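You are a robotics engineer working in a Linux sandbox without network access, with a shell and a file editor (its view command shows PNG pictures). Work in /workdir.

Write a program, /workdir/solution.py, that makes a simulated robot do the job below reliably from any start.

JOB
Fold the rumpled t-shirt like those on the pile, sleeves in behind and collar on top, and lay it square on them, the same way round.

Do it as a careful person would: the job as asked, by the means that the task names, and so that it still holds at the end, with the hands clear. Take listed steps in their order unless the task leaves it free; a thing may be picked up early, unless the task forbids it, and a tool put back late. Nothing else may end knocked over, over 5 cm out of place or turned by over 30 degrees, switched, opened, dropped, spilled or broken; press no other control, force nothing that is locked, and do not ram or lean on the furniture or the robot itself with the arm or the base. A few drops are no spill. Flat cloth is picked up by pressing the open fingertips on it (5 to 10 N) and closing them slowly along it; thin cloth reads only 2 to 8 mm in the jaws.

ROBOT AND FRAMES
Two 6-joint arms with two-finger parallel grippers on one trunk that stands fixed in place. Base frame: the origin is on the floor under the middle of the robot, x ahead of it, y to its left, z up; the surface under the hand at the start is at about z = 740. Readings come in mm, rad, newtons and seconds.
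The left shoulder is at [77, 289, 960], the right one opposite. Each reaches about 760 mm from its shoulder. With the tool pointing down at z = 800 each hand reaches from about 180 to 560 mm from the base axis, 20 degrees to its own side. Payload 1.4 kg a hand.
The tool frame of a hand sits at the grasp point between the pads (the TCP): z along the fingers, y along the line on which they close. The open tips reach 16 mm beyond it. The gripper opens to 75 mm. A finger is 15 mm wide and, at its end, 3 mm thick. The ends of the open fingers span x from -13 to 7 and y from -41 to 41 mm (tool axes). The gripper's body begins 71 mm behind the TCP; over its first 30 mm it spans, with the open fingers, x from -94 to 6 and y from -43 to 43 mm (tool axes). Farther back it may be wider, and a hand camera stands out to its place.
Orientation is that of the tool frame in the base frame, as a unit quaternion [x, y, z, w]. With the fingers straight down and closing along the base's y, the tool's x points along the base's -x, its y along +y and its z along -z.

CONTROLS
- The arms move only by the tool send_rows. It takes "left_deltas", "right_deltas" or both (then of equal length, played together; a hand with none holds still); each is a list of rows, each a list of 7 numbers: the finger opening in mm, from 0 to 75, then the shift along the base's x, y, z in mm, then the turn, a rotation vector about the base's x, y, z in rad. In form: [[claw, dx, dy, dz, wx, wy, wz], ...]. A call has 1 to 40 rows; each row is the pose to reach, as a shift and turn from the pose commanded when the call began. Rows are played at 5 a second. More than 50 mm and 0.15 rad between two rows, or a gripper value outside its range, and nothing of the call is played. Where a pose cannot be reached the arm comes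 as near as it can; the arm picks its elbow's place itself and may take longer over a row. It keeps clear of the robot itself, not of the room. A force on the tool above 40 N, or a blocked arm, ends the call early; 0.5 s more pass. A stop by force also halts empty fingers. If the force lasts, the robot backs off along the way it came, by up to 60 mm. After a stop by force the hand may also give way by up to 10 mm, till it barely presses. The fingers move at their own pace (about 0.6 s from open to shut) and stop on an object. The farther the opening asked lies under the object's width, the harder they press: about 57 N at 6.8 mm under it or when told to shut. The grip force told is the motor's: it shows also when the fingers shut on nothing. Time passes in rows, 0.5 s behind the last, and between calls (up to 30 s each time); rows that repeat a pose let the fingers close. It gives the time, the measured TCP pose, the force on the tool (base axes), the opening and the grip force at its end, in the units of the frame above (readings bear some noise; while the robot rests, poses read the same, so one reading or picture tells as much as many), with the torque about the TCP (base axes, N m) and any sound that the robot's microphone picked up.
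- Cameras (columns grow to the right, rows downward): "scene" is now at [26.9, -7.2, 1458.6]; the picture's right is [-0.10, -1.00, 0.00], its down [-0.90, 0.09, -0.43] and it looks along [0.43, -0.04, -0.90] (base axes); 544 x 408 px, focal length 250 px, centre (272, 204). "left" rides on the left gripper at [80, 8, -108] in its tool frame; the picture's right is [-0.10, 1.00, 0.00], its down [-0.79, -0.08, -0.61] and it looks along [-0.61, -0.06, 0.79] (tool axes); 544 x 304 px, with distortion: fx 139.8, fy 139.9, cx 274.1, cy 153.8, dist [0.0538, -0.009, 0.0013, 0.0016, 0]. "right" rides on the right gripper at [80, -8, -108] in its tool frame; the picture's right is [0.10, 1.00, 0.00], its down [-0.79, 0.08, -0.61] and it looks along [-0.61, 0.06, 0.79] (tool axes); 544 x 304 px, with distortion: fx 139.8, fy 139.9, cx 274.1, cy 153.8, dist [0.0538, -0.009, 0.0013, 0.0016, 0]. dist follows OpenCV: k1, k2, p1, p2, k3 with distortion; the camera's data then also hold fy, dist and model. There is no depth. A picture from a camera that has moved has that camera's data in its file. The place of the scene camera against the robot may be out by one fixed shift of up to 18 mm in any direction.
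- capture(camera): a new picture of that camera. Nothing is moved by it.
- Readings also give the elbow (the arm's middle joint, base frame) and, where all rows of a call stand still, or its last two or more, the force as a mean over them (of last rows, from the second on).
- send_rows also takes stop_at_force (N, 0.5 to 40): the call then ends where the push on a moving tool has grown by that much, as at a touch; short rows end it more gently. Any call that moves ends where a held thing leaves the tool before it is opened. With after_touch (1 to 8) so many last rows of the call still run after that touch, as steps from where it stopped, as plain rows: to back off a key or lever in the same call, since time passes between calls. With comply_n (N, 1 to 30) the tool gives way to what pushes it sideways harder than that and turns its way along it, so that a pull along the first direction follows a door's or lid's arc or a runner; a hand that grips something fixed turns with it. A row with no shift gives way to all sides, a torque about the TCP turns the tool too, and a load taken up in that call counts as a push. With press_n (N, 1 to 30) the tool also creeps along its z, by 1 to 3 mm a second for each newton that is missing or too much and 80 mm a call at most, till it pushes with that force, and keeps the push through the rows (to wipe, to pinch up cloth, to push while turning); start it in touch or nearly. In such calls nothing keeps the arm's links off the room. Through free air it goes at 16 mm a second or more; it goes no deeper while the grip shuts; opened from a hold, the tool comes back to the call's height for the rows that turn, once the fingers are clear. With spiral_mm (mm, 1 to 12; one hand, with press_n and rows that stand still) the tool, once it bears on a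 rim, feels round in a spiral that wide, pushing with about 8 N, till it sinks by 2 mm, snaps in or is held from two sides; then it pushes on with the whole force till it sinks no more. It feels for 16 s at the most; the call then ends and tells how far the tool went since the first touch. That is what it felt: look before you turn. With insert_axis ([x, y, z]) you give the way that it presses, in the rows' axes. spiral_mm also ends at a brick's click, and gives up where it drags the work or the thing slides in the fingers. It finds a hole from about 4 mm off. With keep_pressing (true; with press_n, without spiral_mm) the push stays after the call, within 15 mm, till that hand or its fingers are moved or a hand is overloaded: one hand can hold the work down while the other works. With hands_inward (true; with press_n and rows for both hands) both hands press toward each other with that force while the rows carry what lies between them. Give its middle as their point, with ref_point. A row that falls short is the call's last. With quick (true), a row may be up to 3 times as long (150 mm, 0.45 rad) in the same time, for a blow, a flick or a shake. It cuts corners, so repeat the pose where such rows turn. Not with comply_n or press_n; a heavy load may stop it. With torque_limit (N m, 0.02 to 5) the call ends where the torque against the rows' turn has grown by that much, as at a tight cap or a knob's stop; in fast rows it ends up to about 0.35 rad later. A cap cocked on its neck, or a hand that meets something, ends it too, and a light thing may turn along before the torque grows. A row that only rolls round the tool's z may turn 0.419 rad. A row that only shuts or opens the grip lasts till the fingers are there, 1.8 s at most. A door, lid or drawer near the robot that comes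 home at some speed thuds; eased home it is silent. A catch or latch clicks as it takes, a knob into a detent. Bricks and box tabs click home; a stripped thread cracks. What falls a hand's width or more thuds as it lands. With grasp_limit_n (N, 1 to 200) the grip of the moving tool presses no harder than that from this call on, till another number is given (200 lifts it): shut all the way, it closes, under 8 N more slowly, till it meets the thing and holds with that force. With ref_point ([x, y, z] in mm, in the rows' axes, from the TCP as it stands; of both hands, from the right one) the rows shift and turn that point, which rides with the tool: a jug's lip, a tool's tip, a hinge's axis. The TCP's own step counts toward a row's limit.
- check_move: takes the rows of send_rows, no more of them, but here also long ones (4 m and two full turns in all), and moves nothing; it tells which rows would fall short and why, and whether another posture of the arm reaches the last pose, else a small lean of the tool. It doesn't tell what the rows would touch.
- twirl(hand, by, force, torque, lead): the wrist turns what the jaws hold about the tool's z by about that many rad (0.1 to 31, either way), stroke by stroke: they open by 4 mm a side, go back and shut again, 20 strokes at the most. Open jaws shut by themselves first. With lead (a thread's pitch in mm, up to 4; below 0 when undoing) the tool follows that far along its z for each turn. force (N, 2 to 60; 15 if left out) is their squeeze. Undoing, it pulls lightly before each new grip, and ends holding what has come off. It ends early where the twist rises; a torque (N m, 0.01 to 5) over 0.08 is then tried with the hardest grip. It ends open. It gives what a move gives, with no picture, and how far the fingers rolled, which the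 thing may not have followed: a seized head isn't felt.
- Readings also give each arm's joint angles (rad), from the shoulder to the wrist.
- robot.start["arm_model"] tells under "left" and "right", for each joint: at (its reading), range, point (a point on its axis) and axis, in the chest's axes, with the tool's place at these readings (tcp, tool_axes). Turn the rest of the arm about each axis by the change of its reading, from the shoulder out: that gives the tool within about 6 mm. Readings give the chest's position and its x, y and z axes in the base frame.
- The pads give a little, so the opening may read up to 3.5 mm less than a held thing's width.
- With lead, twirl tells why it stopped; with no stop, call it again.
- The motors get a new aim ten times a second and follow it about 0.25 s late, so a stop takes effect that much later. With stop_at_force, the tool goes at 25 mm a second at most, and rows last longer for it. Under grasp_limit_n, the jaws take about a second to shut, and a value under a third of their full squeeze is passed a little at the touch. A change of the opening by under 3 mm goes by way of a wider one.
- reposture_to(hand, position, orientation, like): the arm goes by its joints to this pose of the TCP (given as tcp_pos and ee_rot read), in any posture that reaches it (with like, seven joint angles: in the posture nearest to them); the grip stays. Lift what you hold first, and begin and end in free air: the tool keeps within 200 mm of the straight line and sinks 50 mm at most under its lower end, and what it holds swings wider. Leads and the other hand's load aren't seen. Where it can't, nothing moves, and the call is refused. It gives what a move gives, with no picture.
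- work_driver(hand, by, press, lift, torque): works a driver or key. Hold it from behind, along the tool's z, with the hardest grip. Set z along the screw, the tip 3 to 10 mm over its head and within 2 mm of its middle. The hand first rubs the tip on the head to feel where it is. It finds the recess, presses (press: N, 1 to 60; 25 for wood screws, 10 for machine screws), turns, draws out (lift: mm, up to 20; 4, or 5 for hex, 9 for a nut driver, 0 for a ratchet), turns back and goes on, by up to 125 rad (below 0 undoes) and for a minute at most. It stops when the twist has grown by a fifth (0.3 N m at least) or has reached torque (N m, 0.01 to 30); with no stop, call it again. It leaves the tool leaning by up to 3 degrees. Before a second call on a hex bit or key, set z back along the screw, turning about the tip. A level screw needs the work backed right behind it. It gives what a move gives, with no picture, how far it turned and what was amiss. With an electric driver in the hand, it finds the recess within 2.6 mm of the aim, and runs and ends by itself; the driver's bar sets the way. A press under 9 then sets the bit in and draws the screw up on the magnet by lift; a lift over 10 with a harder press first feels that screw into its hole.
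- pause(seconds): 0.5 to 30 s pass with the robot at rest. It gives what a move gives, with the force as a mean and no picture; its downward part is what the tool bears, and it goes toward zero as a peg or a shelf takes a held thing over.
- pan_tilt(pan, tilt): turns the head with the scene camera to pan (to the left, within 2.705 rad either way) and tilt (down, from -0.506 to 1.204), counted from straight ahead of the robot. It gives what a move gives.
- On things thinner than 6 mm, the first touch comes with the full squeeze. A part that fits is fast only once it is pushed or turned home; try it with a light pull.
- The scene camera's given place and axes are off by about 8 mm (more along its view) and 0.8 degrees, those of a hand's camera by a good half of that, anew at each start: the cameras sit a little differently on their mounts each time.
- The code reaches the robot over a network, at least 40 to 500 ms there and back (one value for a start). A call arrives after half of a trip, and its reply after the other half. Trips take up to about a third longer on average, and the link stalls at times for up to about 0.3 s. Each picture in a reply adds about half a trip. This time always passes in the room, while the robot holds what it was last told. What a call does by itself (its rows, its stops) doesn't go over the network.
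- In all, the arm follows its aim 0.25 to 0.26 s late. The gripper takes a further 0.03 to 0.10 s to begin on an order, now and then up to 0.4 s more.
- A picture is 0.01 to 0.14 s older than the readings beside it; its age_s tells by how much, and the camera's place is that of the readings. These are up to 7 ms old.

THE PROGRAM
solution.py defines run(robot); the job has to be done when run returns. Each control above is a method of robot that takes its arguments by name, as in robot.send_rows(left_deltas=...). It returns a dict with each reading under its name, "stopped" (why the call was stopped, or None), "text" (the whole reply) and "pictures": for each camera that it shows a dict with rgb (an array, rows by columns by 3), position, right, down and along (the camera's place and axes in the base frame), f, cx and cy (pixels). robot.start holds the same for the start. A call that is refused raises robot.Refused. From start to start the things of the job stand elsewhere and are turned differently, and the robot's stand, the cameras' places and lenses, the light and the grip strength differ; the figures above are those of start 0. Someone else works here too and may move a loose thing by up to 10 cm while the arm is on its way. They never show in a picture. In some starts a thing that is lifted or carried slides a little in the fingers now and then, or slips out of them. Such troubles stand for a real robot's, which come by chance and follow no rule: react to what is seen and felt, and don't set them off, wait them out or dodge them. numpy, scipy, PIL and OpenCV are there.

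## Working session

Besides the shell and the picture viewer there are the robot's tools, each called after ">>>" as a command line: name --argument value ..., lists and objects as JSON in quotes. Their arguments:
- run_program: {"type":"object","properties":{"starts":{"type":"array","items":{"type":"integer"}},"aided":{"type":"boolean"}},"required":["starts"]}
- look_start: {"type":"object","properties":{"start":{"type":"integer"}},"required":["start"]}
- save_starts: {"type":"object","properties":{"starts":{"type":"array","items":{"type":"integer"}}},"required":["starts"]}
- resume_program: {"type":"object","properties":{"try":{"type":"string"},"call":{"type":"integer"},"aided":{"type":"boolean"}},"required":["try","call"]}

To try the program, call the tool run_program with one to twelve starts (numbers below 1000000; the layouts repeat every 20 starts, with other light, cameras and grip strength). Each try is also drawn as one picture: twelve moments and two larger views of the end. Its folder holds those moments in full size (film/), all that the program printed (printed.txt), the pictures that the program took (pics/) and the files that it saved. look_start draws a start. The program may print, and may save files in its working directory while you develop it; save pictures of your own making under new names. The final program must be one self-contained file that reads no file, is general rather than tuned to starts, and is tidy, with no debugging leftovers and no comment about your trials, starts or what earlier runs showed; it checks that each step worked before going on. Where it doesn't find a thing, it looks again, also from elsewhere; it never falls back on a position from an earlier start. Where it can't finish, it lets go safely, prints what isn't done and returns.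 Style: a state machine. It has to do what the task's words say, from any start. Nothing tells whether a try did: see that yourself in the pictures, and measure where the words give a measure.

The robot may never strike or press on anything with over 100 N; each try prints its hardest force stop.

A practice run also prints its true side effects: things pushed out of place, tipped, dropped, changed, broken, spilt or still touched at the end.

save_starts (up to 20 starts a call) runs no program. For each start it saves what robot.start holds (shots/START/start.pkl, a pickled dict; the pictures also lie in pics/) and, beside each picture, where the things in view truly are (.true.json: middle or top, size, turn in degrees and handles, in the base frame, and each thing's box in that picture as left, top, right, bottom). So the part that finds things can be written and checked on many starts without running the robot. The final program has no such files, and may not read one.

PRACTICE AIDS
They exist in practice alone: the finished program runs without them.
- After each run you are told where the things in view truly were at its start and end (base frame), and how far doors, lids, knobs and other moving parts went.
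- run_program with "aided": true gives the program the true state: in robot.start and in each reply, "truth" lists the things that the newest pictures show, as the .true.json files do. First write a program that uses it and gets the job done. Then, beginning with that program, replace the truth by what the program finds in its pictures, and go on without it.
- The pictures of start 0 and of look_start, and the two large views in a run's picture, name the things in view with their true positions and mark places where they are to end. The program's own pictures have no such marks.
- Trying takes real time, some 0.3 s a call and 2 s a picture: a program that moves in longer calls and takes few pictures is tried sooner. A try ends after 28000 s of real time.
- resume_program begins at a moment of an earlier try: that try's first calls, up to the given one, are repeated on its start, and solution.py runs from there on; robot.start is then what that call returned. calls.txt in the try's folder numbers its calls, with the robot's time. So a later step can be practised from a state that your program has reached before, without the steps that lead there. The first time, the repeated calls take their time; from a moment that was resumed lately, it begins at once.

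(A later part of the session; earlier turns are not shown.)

View /workdir/view/FINAL.png

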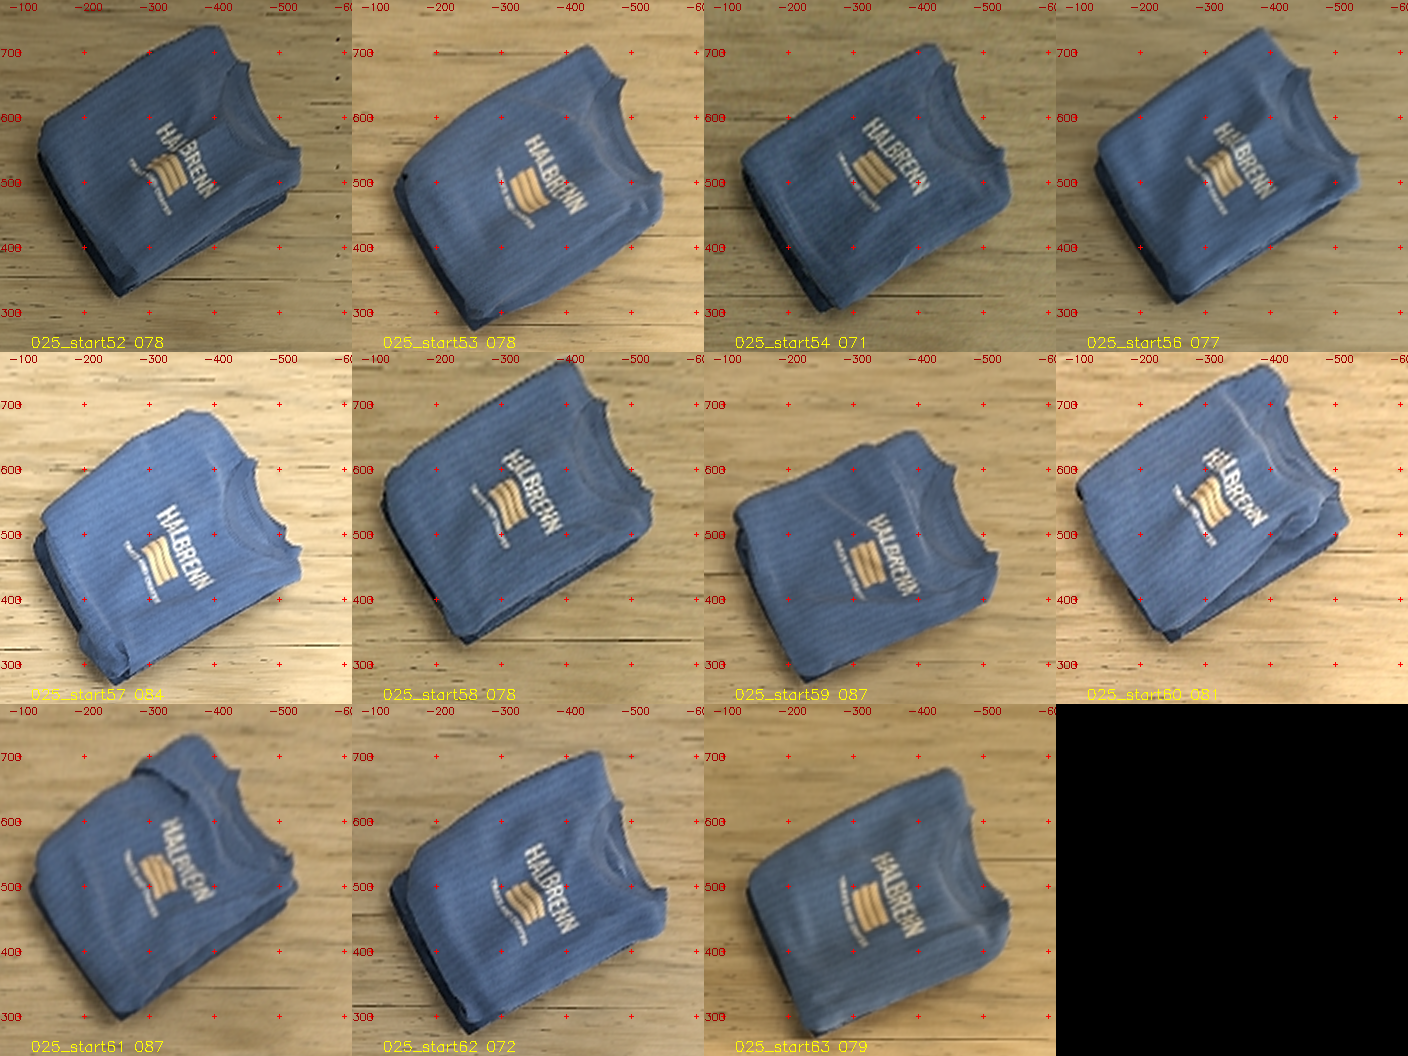

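View /workdir/view/halved.png

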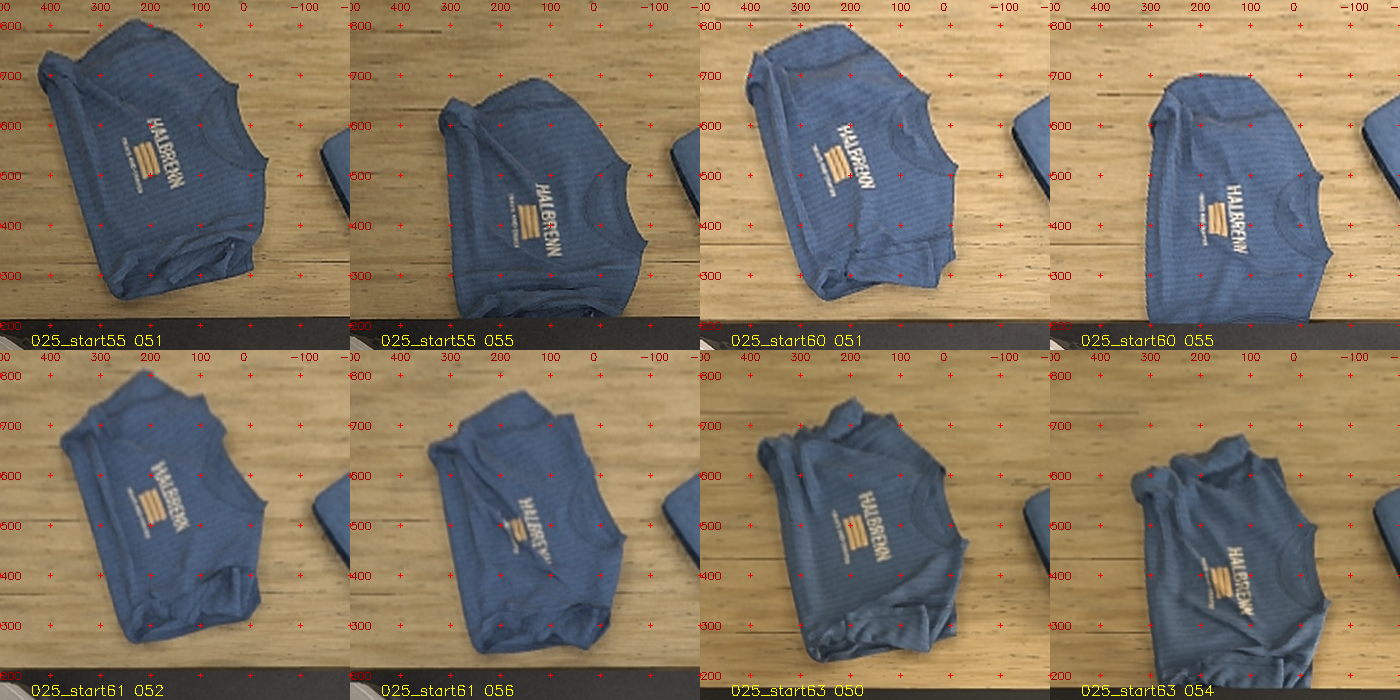

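```bash
cd /workdir && for k in 57 61; do sed -n '/^PACKET/,$p' runs/025_start$k/log.txt | grep -E -A3 "NOTE|STROKE|STACK" | grep -vE "truth|^--" | cut -c1-210 | tail -22; done; grep -h -E "^push" runs/02[45]*/log.txt | sed -E 's/open.*//; s/ +/ /g' | paste - - - - | cut -c1-230 | head -24; for k in 57 61 52; do grep -B2 PACKET runs/025_start$k/log.txt | grep truth | cut -c1-100; done
```

```text
  NOTE ["left hand out of reach, approached as far as the arm can: row 3 (row 3: the arm would meet the robot's body; short by 6.0 mm and 0.0 rad)"]
stop l [ 269 -271  814] err [0 0 0] F [-1  7  0] open 23.8 0.1
stop r [ 400 -480  867] err [ 10   0 -61] F [ 0  1 -2] open 23.8 0.1
  PILE [([491, -337, 769], -57.0), ([480, -340, 749], -60.0)]
STROKE 1 -117 0.15 199 -> [ 427.9 -523.5] -0.01
  NOTE ['stopped in row 18 (right hand): the force on the tool passed its limit at 40 N (the readings are from after the stop); the commanded pose is now the measured one']
stop l [ 230  560 1009] err [-4  5 -2] F [0 0 0] open 72.9 0.1
stop r [ 594 -134  743] err [0 0 0] F [0 0 0] open 0.0 0.1
push0 r [ 594 -134  743] err [0 0 0] F [0 0 0] open 0.0 0.1
STACK [ 434.4 -503.1] 0.2 334 272 home [ 428.3 -523.9] -0.01
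  NOTE ["left hand out of reach, approached as far as the arm can: row 4 (row 4: the arm would meet the robot's body; short by 8.0 mm and 0.0 rad)"]
stop l [ 278 -275  816] err [0 0 0] F [-1  5  0] open 24.6 0.0
stop r [ 432 -467  867] err [ -6 -11 -65] F [ 0  0 -2] open 24.2 0.1
  PILE [([505, -319, 769], -52.0), ([496, -320, 749], -55.0)]
STROKE 1 -104 0.28 258 -> [ 472.7 -584.7] -0.08
  NOTE ['stopped in row 18 (right hand): the force on the tool passed its limit at 50 N (the readings are from after the stop); the commanded pose is now the measured one']
stop l [ 230  560 1009] err [-2  4  0] F [0 0 0] open 75.0 0.1
stop r [ 588 -135  747] err [0 0 0] F [2 1 4] open 0.0 36.9
push0 r [ 588 -135  747] err [0 0 0] F [2 1 4] open 0.0 36.9
  NOTE ['stopped in row 9 (right hand): the held thing left the tool; the commanded pose is now the measured one']
stop l [ 230  560 1009] err [-3  4  0] F [-1  0  0] open 75.0 0.0
stop r [ 492 -195  750] err [0 0 0] F [-4 -1  0] open 0.0 42.2
push1 r [ 492 -195  750] err [0 0 0] F [-4 -1  0] open 0.0 42.2
STACK [ 481.6 -400.2] -0.51 327 281 home [ 471.8 -585.2] -0.09
STROKE 1 -78 0.24 186 -> [ 471. -585.] -0.08
push0 r [ 482 -181  752] err [-9  0  3] F [0 0 1] open 0.0 41.6
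push1 r [ 385 -418  754] err [-10   8  -3] F [ 0  2 -2] open 0.0 42.1
STACK [ 468.7 -585.3] 0.08 335 261 home [ 471.8 -585.2] -0.09
push0 r [ 456 -713 752] err [1 0 0] F [-4 3 10] 	push1 r [ 405 -385 754] err [-3 -7 -9] F [ 2 -3 -1] 	push0 r [ 646 -141 752] err [-8 -6 -4] F [-7 -1 13] 	push1 r [ 394 -387 754] err [ -5 4 -12] F [1 5 3] 
push0 r [ 398 -727 752] err [-1 -3 -2] F [-5 7 6] 	push1 r [ 361 -378 754] err [-3 -6 -9] F [ 1 -2 0] 	push0 r [ 611 -141 752] err [-9 -6 -4] F [-8 -2 7] 	push1 r [ 334 -398 754] err [ 2 25 -10] F [ 3 13 17] 
push0 r [ 398 -723 752] err [ 2 -4 -3] F [-2 3 2] 	push1 r [ 336 -362 754] err [-1 -9 -6] F [ 2 -1 -1] 	push0 r [ 589 -140 752] err [-4 -7 -8] F [-9 -2 3] 	push1 r [ 308 -408 754] err [ -4 2 -11] F [0 2 0] 
push0 r [ 282 -664 752] err [ 0 -1 -2] F [-1 0 2] 	push1 r [ 310 -331 754] err [-3 -6 -6] F [-2 0 0] 	push0 r [ 595 -174 752] err [ 0 -1 -9] F [-7 -1 1] 	push1 r [ 292 -343 754] err [ 5 6 -9] F [ 1 3 -1] 
push0 r [ 460 -712 752] err [ 0 -1 -4] F [-6 5 0] 	push1 r [ 423 -394 754] err [-3 -6 -8] F [ 2 -3 -1] 	push0 r [ 656 -150 752] err [-3 -1 -1] F [-8 -1 1] 	push1 r [ 407 -375 754] err [-5 6 -5] F [ 2 1 -1] 
push0 r [ 425 -727 752] err [ 0 0 -2] F [-1 2 3] 	push1 r [ 338 -343 754] err [-3 -7 -6] F [-3 0 1] 	push0 r [ 590 -122 752] err [-9 -7 -7] F [-1 0 4] 	push1 r [ 301 -425 754] err [ -8 -1 -10] F [-2 3 1] 
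push0 r [ 378 -709 752] err [ 0 -4 -5] F [-4 7 0] 	push1 r [ 324 -356 754] err [-2 -7 -9] F [ 1 -3 0] 	push0 r [ 579 -138 752] err [ -7 -11 -6] F [-8 -1 6] 	push1 r [ 316 -388 754] err [ 3 15 -10] F [ 3 10 14] 
push0 r [ 434 -673 752] err [ 0 0 -4] F [-5 4 1] 	push1 r [ 393 -360 754] err [-3 -5 -8] F [ 3 -2 -1] 	push0 r [ 623 -109 752] err [-7 -6 -4] F [-8 -2 7] 	push1 r [ 383 -341 754] err [ -9 1 -12] F [2 3 2] 
push0 r [ 421 -723 752] err [ 3 -3 -6] F [-4 6 1] 	push1 r [ 367 -388 754] err [-3 -8 -9] F [ 2 -3 0] 	push0 r [ 601 -153 752] err [ -1 -8 -11] F [-8 -1 3] 	push1 r [ 341 -398 754] err [ -2 4 -11] F [2 2 0] 
push0 r [ 362 -645 752] err [ 0 -2 -2] F [-1 0 1] 	push1 r [ 338 -354 754] err [-3 -6 -8] F [ 2 -2 -2] 	push0 r [ 589 -149 752] err [-4 -1 0] F [-7 -2 1] 	push1 r [ 344 -319 754] err [-4 4 -3] F [ 2 1 -1] 
push0 r [ 499 -228 752] err [-1 -6 -3] F [-1 0 3] 	push1 r [ 500 -308 754] err [ 4 0 -4] F [-4 0 1] 	push0 r [ 284 -591 752] err [ 0 -3 -3] F [0 0 0] 	push1 r [ 330 -316 754] err [-2 -6 -7] F [-3 0 2] 
push0 r [ 594 -121 752] err [0 0 0] F [5 2 3] 	push1 r [ 313 -249 754] err [-2 5 -1] F [2 2 0] 	push0 r [ 424 -734 752] err [ 0 1 -3] F [-2 2 0] 	push1 r [ 362 -388 754] err [-3 -4 -6] F [ 2 -2 -1] 
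push0 r [ 606 -158 752] err [-3 -3 -6] F [-4 -1 0] 	push1 r [ 332 -414 754] err [ -2 3 -11] F [1 1 0] 	push0 r [ 436 -669 752] err [ 1 -1 -3] F [-5 5 1] 	push1 r [ 404 -368 754] err [-5 -6 -8] F [ 2 -2 0] 
push0 r [ 638 -131 752] err [-2 -4 -8] F [-7 -3 7] 	push1 r [ 381 -339 754] err [ -4 1 -13] F [ 3 2 -2] 	push0 r [ 379 -707 752] err [ 0 -1 -5] F [-5 6 1] 	push1 r [ 318 -361 754] err [-3 -5 -8] F [ 3 -3 0] 
push0 r [ 563 -145 752] err [-5 -5 -8] F [-6 -1 1] 	push1 r [ 280 -393 754] err [ 0 0 -10] F [ 1 1 -2] 	push0 r [ 430 -740 752] err [ 1 -2 -3] F [0 0 2] 	push1 r [ 364 -385 754] err [-1 -7 -8] F [ 2 -2 -1] 
push0 r [ 606 -150 752] err [-9 -8 -8] F [-3 0 3] 	push1 r [ 333 -419 754] err [ -8 1 -11] F [1 2 2] 	push0 r [ 384 -796 752] err [ 0 0 -3] F [0 0 8] 	push1 r [ 333 -400 754] err [-4 -6 -8] F [ 0 -2 0] 
push0 r [ 392 -694 752] err [-3 1 1] F [0 0 1] 	push1 r [ 349 -380 754] err [-3 -3 -3] F [ 2 -2 -1] 	push0 r [ 607 -157 752] err [ -9 -10 -5] F [-7 -1 12] 	push1 r [ 348 -368 754] err [ 17 14 -11] F [ 3 10 12] 
push0 r [ 361 -696 752] err [ 4 -2 -4] F [-4 5 0] 	push1 r [ 326 -352 754] err [-2 -6 -7] F [-3 0 0] 	push0 r [ 594 -134 743] err [0 0 0] F [0 0 0] 	push1 r [ 306 -375 754] err [-7 8 -2] F [3 1 0] 
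push0 r [ 490 -732 752] err [-1 -2 -2] F [ 0 -1 5] 	push1 r [ 398 -358 754] err [-3 -8 -7] F [ 3 -2 -1] 	push0 r [ 636 -113 752] err [-8 -7 -6] F [-9 -2 12] 	push1 r [ 374 -422 754] err [ -9 0 -12] F [-2 3 4] 
push0 r [ 358 -729 752] err [-1 0 -4] F [-3 6 4] 	push1 r [ 347 -335 754] err [-3 -8 -7] F [-4 0 1] 	push0 r [ 623 -143 752] err [ -8 -10 -3] F [-7 -1 15] 	push1 r [ 304 -409 754] err [34 34 -9] F [ 6 18 20] 
push0 r [ 469 -711 752] err [ 1 -2 1] F [-2 0 9] 	push1 r [ 402 -382 754] err [-2 -7 -9] F [ 2 -1 -2] 	push0 r [ 636 -123 752] err [-5 -7 -3] F [-11 -3 9] 	push1 r [ 390 -383 754] err [ -5 2 -10] F [2 3 0] 
push0 r [ 430 -749 753] err [0 0 0] F [ 6 -6 2] 	push1 r [ 367 -381 754] err [-9 -3 -3] F [ 2 -2 -1] 	push0 r [ 588 -135 747] err [0 0 0] F [2 1 4] 	push1 r [ 492 -195 750] err [0 0 0] F [-4 -1 0] 
push0 r [ 482 -181 752] err [-9 0 3] F [0 0 1] 	push1 r [ 385 -418 754] err [-10 8 -3] F [ 0 2 -2] 	push0 r [ 395 -729 752] err [ 2 -2 -5] F [-5 7 0] 	push1 r [ 345 -360 754] err [-2 -9 -7] F [ 2 -2 0] 
push0 r [ 604 -153 752] err [-8 -9 -7] F [-5 -1 5] 	push1 r [ 315 -413 754] err [ -5 1 -12] F [1 1 0] 	push0 r [ 302 -675 752] err [ 0 0 -3] F [0 0 1] 	push1 r [ 328 -329 754] err [-2 -5 -6] F [-5 -1 2] 
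  truth [[674, -417, 780], [553, -413, 780], [585, -335, 787], [562, -395, 781]] neck [550, -507, 78
  truth [[638, -401, 781], [532, -388, 783], [568, -312, 797], [551, -377, 780]] neck [534, -477, 78
  truth [[629, -407, 781], [534, -390, 787], [570, -314, 791], [548, -386, 780]] neck [537, -481, 78
  truth [[622, -380, 781], [560, -349, 798], [569, -258, 806], [568, -333, 781]] neck [589, -448, 78
  truth [[605, -382, 781], [551, -334, 804], [560, -249, 808], [574, -350, 785]] neck [581, -437, 78
  truth [[599, -371, 781], [554, -333, 798], [565, -251, 809], [575, -347, 780]] neck [582, -436, 78
  truth [[700, -414, 781], [625, -455, 782], [669, -353, 793], [590, -375, 780]] neck [641, -511, 78
  truth [[684, -416, 781], [618, -437, 782], [664, -340, 792], [571, -384, 780]] neck [636, -495, 78
```

```bash
cd /workdir && wc -l dev/*.py && cat dev/job.py
```

```text
   259 dev/arms.py
    51 dev/dbg.py
     5 dev/e.py
    31 dev/e007.py
    30 dev/e014.py
    42 dev/e015.py
    51 dev/e017.py
     4 dev/ed.py
     9 dev/hands.py
   355 dev/job.py
   345 dev/job018.py
   327 dev/job019.py
   334 dev/job020.py
   342 dev/job022.py
   344 dev/job024.py
    23 dev/kin.py
    14 dev/last.py
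    19 dev/lay.py
    12 dev/lib.py
   140 dev/lib0.py
    38 dev/mock.py
    95 dev/ops.py
    90 dev/ops014.py
    95 dev/ops017.py
   327 dev/shapes.py
   117 dev/shapes017.py
   296 dev/shapes018.py
    17 dev/sheet.py
   155 dev/sight.py
   118 dev/sight017.py
    15 dev/stage.py
    17 dev/t_9.py
     7 dev/t_b.py
     6 dev/t_col.py
    13 dev/t_fing.py
     7 dev/t_heap.py
    23 dev/t_l.py
     8 dev/t_pile.py
    19 dev/t_pr.py
    20 dev/t_reg.py
    11 dev/t_side.py
    27 dev/t_w.py
    31 dev/vis.py
  4289 total


# ---------------------------------------------------------------- skills

class Trouble(Exception):
    """A step did not come out as it should."""


@dataclass
class Pinch:
    spot: np.ndarray
    yaw: float
    opening: float = 60.0
    tilt: float = 0.0
    thickness: float = 1.9  # the least that the jaws must read
    inward: object = 0.0  # how much farther in to try again


class Skills:
    """Looking, pinching, carrying and pushing; places are given in the scene camera's plan view."""

    def __init__(self, robot):
        self.robot = robot
        self.arms = Arms(robot, robot.pan_tilt(pan=0.0, tilt=1.0))
        self.arms = Bot(robot, self.arms.reading)  # DEV
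        self.offsets = Offsets()
        self.mounts = {hand: np.zeros(3) for hand in HANDS}
        self.view = self.pile = self.shirt = None

    def move(self, *steps, **options):
        if not self.arms.move(*steps, **options):
            raise Trouble(self.arms.reading["stopped"] or "an arm fell short")

    def aim_at(self, hand, place, height):
        return at(place - self.offsets.get(hand, place), height)

    def place_of(self, hand):
        return self.arms.tip(hand)[:2] + self.offsets.get(hand, self.arms.tip(hand))

    def span(self):
        return float(np.linalg.norm(self.place_of("left") - self.place_of("right")))

    def shifted(self, hand, by, grip=None):
        return Aim(self.arms.tip(hand) + by, grip=grip, axes=self.arms.turn[hand])

    def holds(self, hand):
        return self.arms.grip[hand] == 0 and self.arms.opening(hand) > 1.3

    def carry(self, *steps, **options):
        self.move(*steps, **options)
        if not all(map(self.holds, HANDS)):
            raise Trouble("the shirt slipped from a hand")

    def picture(self, camera="scene"):
        reply = self.robot.capture(camera=camera)
        self.arms.told(camera, reply)  # DEV
        picture = Picture(reply["pictures"][camera])
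        if camera in HANDS:
            picture.place += self.arms.felt(camera)[1] @ self.mounts[camera]
        return picture

    def park(self):
        self.arms.move({h: Aim([230, 560 * SIDE[h], 1010.0], 0.3 * SIDE[h], 75) for h in HANDS}, speed=235)

    def look(self):
        """Finds the pile and the loose shirt with the arms out of the way, turning the head if need be."""
        self.park()
        for pan, tilt in ((0.0, 1.0), (-0.3, 0.95), (0.2, 1.1)):
            if pan:
                self.robot.pan_tilt(pan=pan, tilt=tilt)
            self.view = self.picture()
            if pan:
                self.robot.pan_tilt(pan=0.0, tilt=1.0)
            pile = find_pile(self.view, self.shirt)
            shirt = find_shirt(self.view, pile) if pile else None
            if shirt is not None:
                self.pile, self.shirt = pile, shirt
                print('LOOK', pile.centre, round(pile.yaw, 2), 't', self.arms.reading['time_s'])  # DEV
                return
        raise Trouble("the pile and the shirt are not both in sight")

    def things_moved(self):
        """Whether there is cloth now where the last look showed none."""
        before = depth_in(self.view.cloth_at(4))
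        fresh = self.picture().cloth_at(4) & (before < -14) & (before > -110)
        print('  moved', fresh.sum() * CELL**2)  # DEV
        return fresh.sum() * CELL**2 > 1500

    def sight_hand(self, hand, picture, tip, learn):
        """The hand's offset as its picture of the shirt tells it."""
        guess = self.offsets.get(hand, tip)
        offset, sureness, match = hand_offset(picture, tip, depth_in(filled(self.shirt)), guess)
        print('  reg', hand[0], guess, offset, round(match, 2))  # DEV
        if match < 0.75:
            return guess
        if learn:
            self.offsets.add(hand, tip, offset, sureness)
        return offset

    def pinch(self, pinches, press, learn=False, lift=35.0):
        """Pinches the shirt with both hands; False if something moved before they got there."""
        arms = self.arms
        places = {h: self.aim_at(h, p.spot, 0)[:2] for h, p in pinches.items()}

        def over(height, hands, wider=None, **step):
            return {**step, **{h: Aim(at(places[h], height),
                                      axes=level_axes(h, at(places[h], 10), pinches[h].yaw, pinches[h].tilt),
                                      grip=None if wider is None else min(75.0, pinches[h].opening + wider)) for h in hands}}

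        self.move(over(130, HANDS, 0), over(55, HANDS), speed=235)
        if self.things_moved():
            self.move(over(130, HANDS))
            self.look()
            return False
        for hand in HANDS:
            tip = arms.felt_tip(hand)
            offset = self.sight_hand(hand, self.picture(hand), tip, learn)
            creep = 8 * arms.turn[hand][:2, 2]  # leaning fingers go on this far as they press
            places[hand] = pinches[hand].spot - offset - (tip - arms.tip(hand))[:2] - creep
        empty = HANDS
        for attempt in range(3):
            arms.move(over(40, empty, 12 * attempt), over(15, empty), speed=80)
            arms.show('press', empty)  # DEV
            self.shut_on_cloth(empty, press + 4 * attempt)
            arms.show('closed', empty)  # DEV
            self.move(over(lift, HANDS), speed=90)
            arms.show('up', empty)  # DEV
            empty = [hand for hand in HANDS if arms.opening(hand) < pinches[hand].thickness]
            if not empty:
                return True
            arms.move(over(22, HANDS), over(22, empty, 12), speed=120)
            for hand in empty:
                places[hand] = places[hand] + pinches[hand].inward
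        raise Trouble("the fingers caught no cloth")

    def shut_on_cloth(self, hands, press):
        shut = {hand: Aim(grip=0) for hand in hands}
        if not self.arms.move({"rows": 10, **{hand: Aim() for hand in hands}}, {"rows": 8, **shut},
                              press_n=press, insert_axis=[0, 0, -1]):
            self.move(shut)
        for hand in hands:
            self.arms.adopt(hand)

    def let_go(self, sweep=(0, 0)):
        """Opens the fingers just off the cloth and draws them out of it."""
        self.arms.move({h: Aim(grip=V.get('rel', 24)) for h in HANDS},
                       {"speed": 120, **{h: self.shifted(h, [*sweep, 12]) for h in HANDS}},
                       {h: self.shifted(h, [*sweep, 65], 60) for h in HANDS})

    def push_pile(self, stroke):
        """Slides the pile with the straight edge of the right hand's shut fingers, just clear of the table."""
        def step(share, gap, height, speed=110.0):
            place, facing = stroke.finger(self.pile, share, gap)
            tip = self.aim_at("right", place, height)
            return {"speed": speed, "right": Aim(tip, within_roll("right", tip, facing), 0)}

        print('STROKE', stroke.side, int(stroke.ahead), round(stroke.slant, 2), int(stroke.way), '->', stroke.pile_after(self.pile).centre, round(stroke.pile_after(self.pile).yaw, 2))  # DEV
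        self.arms.move(step(0, 45, 150, 235), step(0, 45, 50, 200), step(0, 40, V.get('ph', 12)))
        self.arms.show('push0', ['right'])  # DEV
        self.arms.move(*[step(share, -4 if stroke.side > 0 else -10, V.get('ph', 12) + 2 * share) for share in np.linspace(0, 1, 7)])
        self.arms.show('push1', ['right'])  # DEV
        back = 30 * toward(stroke.finger(self.pile, 1, 0)[1])
        back[0] = max(back[0], 240 - self.arms.tip("right")[0])
        self.arms.move({"right": Aim(self.arms.tip("right") + [*back, 10])})
        self.arms.move({"right": Aim(self.arms.tip("right") + [10, 0, 140])})
        self.pile = stroke.pile_after(self.pile)


# ---------------------------------------------------------------- the job

HALVED_YAW = -1.32  # the shirt folded once lies with its collar to the right, where both hands reach its near side
WORK_Y, WORK_YAW = -338.0, -1.0  # both hands reach over the pile when it stands so
FOLD_LINE = 139.0  # from the shirt's middle to where its sides are folded in


class Job(Skills):
    """Each state is a method that does one step, checks it and gives the next state."""

    def __init__(self, robot):
        super().__init__(robot)
        self.home = None

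    def survey(self):
        self.look()
        for hand in HANDS:
            self.mounts[hand] = mount_error(Picture(self.robot.capture(camera=hand)["pictures"][hand]), hand, *self.arms.felt(hand))
        print('mounts', self.mounts)  # DEV
        return self.spread

    def spread(self):
        """Lifts the shirt by the corners of its hem and draws it out flat toward the robot."""
        spots = hem_spots(self.shirt)
        if spots is None:
            raise Trouble("the hem's corners do not show")
        if not self.pinch({h: Pinch(p, bearing(h, p), inward=10 * unit(self.shirt.mean(axis=0) - p)) for h, p in spots.items()}, 7, learn=True):
            return self.spread
        middle = max(0.0, self.pile.corners()[:, 1].max() + 330)

        def both(x, height, span=420.0, **step):
            tips = within_reach({h: at([x, middle + SIDE[h] * span / 2], height) for h in HANDS})
            return {**step, **{h: Aim(tips[h], 0.0) for h in HANDS}}

        self.carry(both(560, 250, 400), both(540, 500), both(560, 725), both(630, 720, speed=150))
        self.carry(both(710, 630), both(760, 530), both(780, 475), both(690, 440), both(500, 300), both(370, 140),
                   both(300, 45), both(285, 22, speed=120), speed=210)
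        self.let_go()
        sights = {h: (self.picture(h), self.arms.felt_tip(h)) for h in HANDS}
        self.arms.move({h: self.shifted(h, [10, 0, 70]) for h in HANDS})
        self.look()
        for hand, sight in sights.items():
            self.sight_hand(hand, *sight, learn=True)
        return self.halve

    def halve(self):
        """Lifts the shirt by both seams and lays it down folded once, the hem's half underneath."""
        spots = waist_spots(self.view, self.shirt)
        if spots is None:
            raise Trouble("the shirt does not lie spread")
        if not self.pinch({"left": Pinch(spots["left"], 0.0), "right": Pinch(spots["right"], 0.3)}, 7):
            return self.halve
        middle, span = (self.arms.tip("left") + self.arms.tip("right"))[:2] / 2, max(self.span() + 12, 406)
        end = Box(np.array([255.0, 266.0]), HALVED_YAW - 0.08, 0, 0)

        def both(centre, yaw, height, tilt=0.0, **step):
            left, right = within_reach({h: at(centre + SIDE[h] * span / 2 * across(toward(yaw)), height) for h in HANDS}).values()
            roll = max(yaw + 0.3, bearing("right", right) - 1.6)
            return {**step, "left": Aim(left, yaw),
                    "right": Aim(right, axes=tool_axes(roll, tilt, 1.75)) if tilt else Aim(right, roll)}

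        def laying(rest, height, tilt=0.0, **step):
            yaw = end.yaw + 0.05 + 0.1 * rest / 480
            right = end.point(rest, -50 * max(0.0, rest / 250 - 1) ** 2)
            return both(right + span / 2 * across(toward(yaw)), yaw, height, tilt, **step)

        self.carry(both(middle, 0.0, 430), laying(350, 470), laying(480, 440, speed=150), {"rows": 2}, speed=200)
        self.arms.show('hang')  # DEV
        print('hang span', span)  # DEV
        self.carry(laying(460, 385), laying(395, 300), laying(285, 260, 0.3), laying(165, 180, 0.45), laying(68, 97, 0.6),
                   laying(20, 50, 0.65), laying(0, 22, 0.65, speed=100))
        self.let_go()
        self.arms.move({"left": self.shifted("left", [10, 0, 65]), "right": self.shifted("right", [20, -110, 20])})
        self.move({"right": Aim([300, -100, 950], -0.3)})
        self.look()
        return self.fetch_pile

    def fetch_pile(self):
        """Slides and turns the pile to where both hands reach over it."""
        self.home = self.home or self.pile
        goal = replace(self.home, centre=np.array([np.clip(self.home.centre[0] + 30, 475, 540), WORK_Y]), yaw=WORK_YAW)
        for _ in range(5):
            if np.all(np.abs([*(self.pile.centre - goal.centre), wrap(self.pile.yaw - goal.yaw)]) < [45, 36, 0.17]):
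                return self.brush_sleeve if V['brush'] else self.take_up
            self.push_pile(plan_stroke(self.pile, goal))
            self.look()
        raise Trouble("the pile does not come within reach")

    def brush_sleeve(self):
        fold = find_halved(self.view, self.shirt, HALVED_YAW).fold
        print('brush')

        def step(left, height, **step):
            tip = self.aim_at("right", fold.point(245, left), height)
            tip[0] = max(tip[0], 255)
            return {**step, "right": Aim(tip, fold.yaw, 0)}

        self.arms.move(step(-80, 130, speed=235), step(-80, 17), step(-260, 17), step(-260, 130), speed=110)
        self.look()
        return self.take_up

    def take_up(self):
        """Pinches both layers on the line where the near side folds in, at the fold and at the shoulder."""
        self.halved = find_halved(self.view, self.shirt, HALVED_YAW)
        if self.halved is None:
            raise Trouble("the shirt does not lie folded once")
        fold, aside = self.halved.fold, 0.65 * np.clip(self.halved.collar[1], -25, 35) - 5
        pinches = {"left": Pinch(fold.point(26, -FOLD_LINE), fold.yaw, 66, 0.55),
                   "right": Pinch(fold.point(280, aside - FOLD_LINE), fold.yaw, 75, 0.08, 3.9, -14 * toward(fold.yaw))}
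        if not self.pinch(pinches, 11, lift=70):
            return self.fetch_pile
        return self.lay_on_pile

    def lay_on_pile(self):
        """Trails the far side out over the pile and comes back over it, so that both sides end up behind."""
        span, away = self.span() + 8, across(toward(HALVED_YAW))
        self.carry(*[{h: Aim(at(self.arms.tip(h)[:2] + out * away, height)) for h in HANDS} for out, height in ((60, 250), (100, 480))])
        print_ahead = self.halved.collar[0] - self.halved.chest
        shift, beyond = np.array([-88 - print_ahead / 2, 16.0]), np.full(2, 4.0)

        def both(out, height, skew=0.0, **step):
            low = height < 100
            places = {"left": self.pile.point(shift[0], out - FOLD_LINE + skew - 3),
                      "right": self.pile.point(shift[0] + span, out - FOLD_LINE - skew + V['rin'])}
            left, right = within_reach({h: self.aim_at(h, places[h], PILE_HEIGHT + height - V['rlow'] * (h == "right")) for h in HANDS}).values()
            yaw = self.pile.yaw
            return {**step, "left": Aim(left, axes=leaning_axes("left", left, yaw, yaw + 0.15, 0.8)) if low else Aim(left, yaw),
                    "right": Aim(right, axes=leaning_axes("right", right, yaw, yaw + 1.4, V['lean'] if low else 0.6))}

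        self.carry(both(60, 510), {"rows": 2}, speed=170)
        for attempt in range(3):
            self.arms.show('hang')  # DEV
            high, skew = 232 + np.clip(2.2 * beyond.mean() - shift[1], -70, 70), np.clip(beyond[0] - beyond[1], -30, 30)
            self.carry(both(110, 440), both(260, 100 + high, skew / 2), both(365, high, skew), speed=200)
            self.carry(both(232, 232), both(10 + shift[1], 40, speed=170), both(shift[1], 26, speed=100), speed=200)
            self.arms.show('laid')  # DEV
            packet = find_packet(self.picture(), self.pile)
            print('PACKET', packet, 'with', shift, beyond)  # DEV
            off = 0.0 if packet.shift is None else packet.shift[0] - (print_ahead - 127) / 2
            if attempt == 2 or (np.abs(packet.far - [0, 3]).max() < 14 and packet.beyond.max() < 15 and abs(off) < 8):
                break
            beyond -= 0.7 * np.clip(packet.far - [0, 3], -35, 35)
            shift += [-np.clip(off, -35, 35), 0.7 * np.clip(packet.beyond[3] - 5, 0, 20)]
            self.carry(both(60, 200), both(100, 400), both(60, 510), {"rows": 2})
        out = -across(toward(self.pile.yaw))
        self.arms.move({h: Aim(grip=24) for h in HANDS},
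                       {"speed": 100, **{h: self.shifted(h, [*(V['sweep'] * out), 14]) for h in HANDS}},
                       {h: self.shifted(h, [*(V['sweep'] * out), 65], 60) for h in HANDS})
        self.picture('left'); self.picture('right')  # DEV
        self.arms.move({h: self.shifted(h, [20, 10, 70]) for h in HANDS}, {"left": Aim([330, 0, 980], -0.5)})
        return self.inspect

    def inspect(self):
        self.park()
        self.view = self.picture()
        packet = find_packet(self.view, self.pile)
        print('FINAL', packet)  # DEV
        return self.return_pile

    def return_pile(self):
        """Slides the pile back to where it stood."""
        stack = find_stack(self.view, self.pile)
        middle, twist = stack.local(self.pile.centre), self.pile.yaw - stack.yaw
        for _ in range(5):
            if np.linalg.norm(self.pile.centre - self.home.centre) < 35 and abs(wrap(self.pile.yaw - self.home.yaw)) < 0.3:
                return None
            self.push_pile(plan_stroke(self.pile, self.home))
            self.park()
            stack = find_stack(self.picture(), self.pile)
            if stack is None:
                raise Trouble("the pile is not in sight")
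            self.pile = replace(self.pile, centre=stack.point(*middle), yaw=stack.yaw + twist)
            print('STACK', self.pile.centre, round(self.pile.yaw, 2), int(stack.length), int(stack.width), 'home', self.home.centre, round(self.home.yaw, 2))  # DEV
        return None


def run(robot):
    variant(robot)  # DEV
    job = Job(robot)
    state = job.survey
    while state:
        try:
            state = state()
        except Trouble as trouble:
            print("FAIL", state.__name__, trouble)
            job.picture()  # DEV
            return
```

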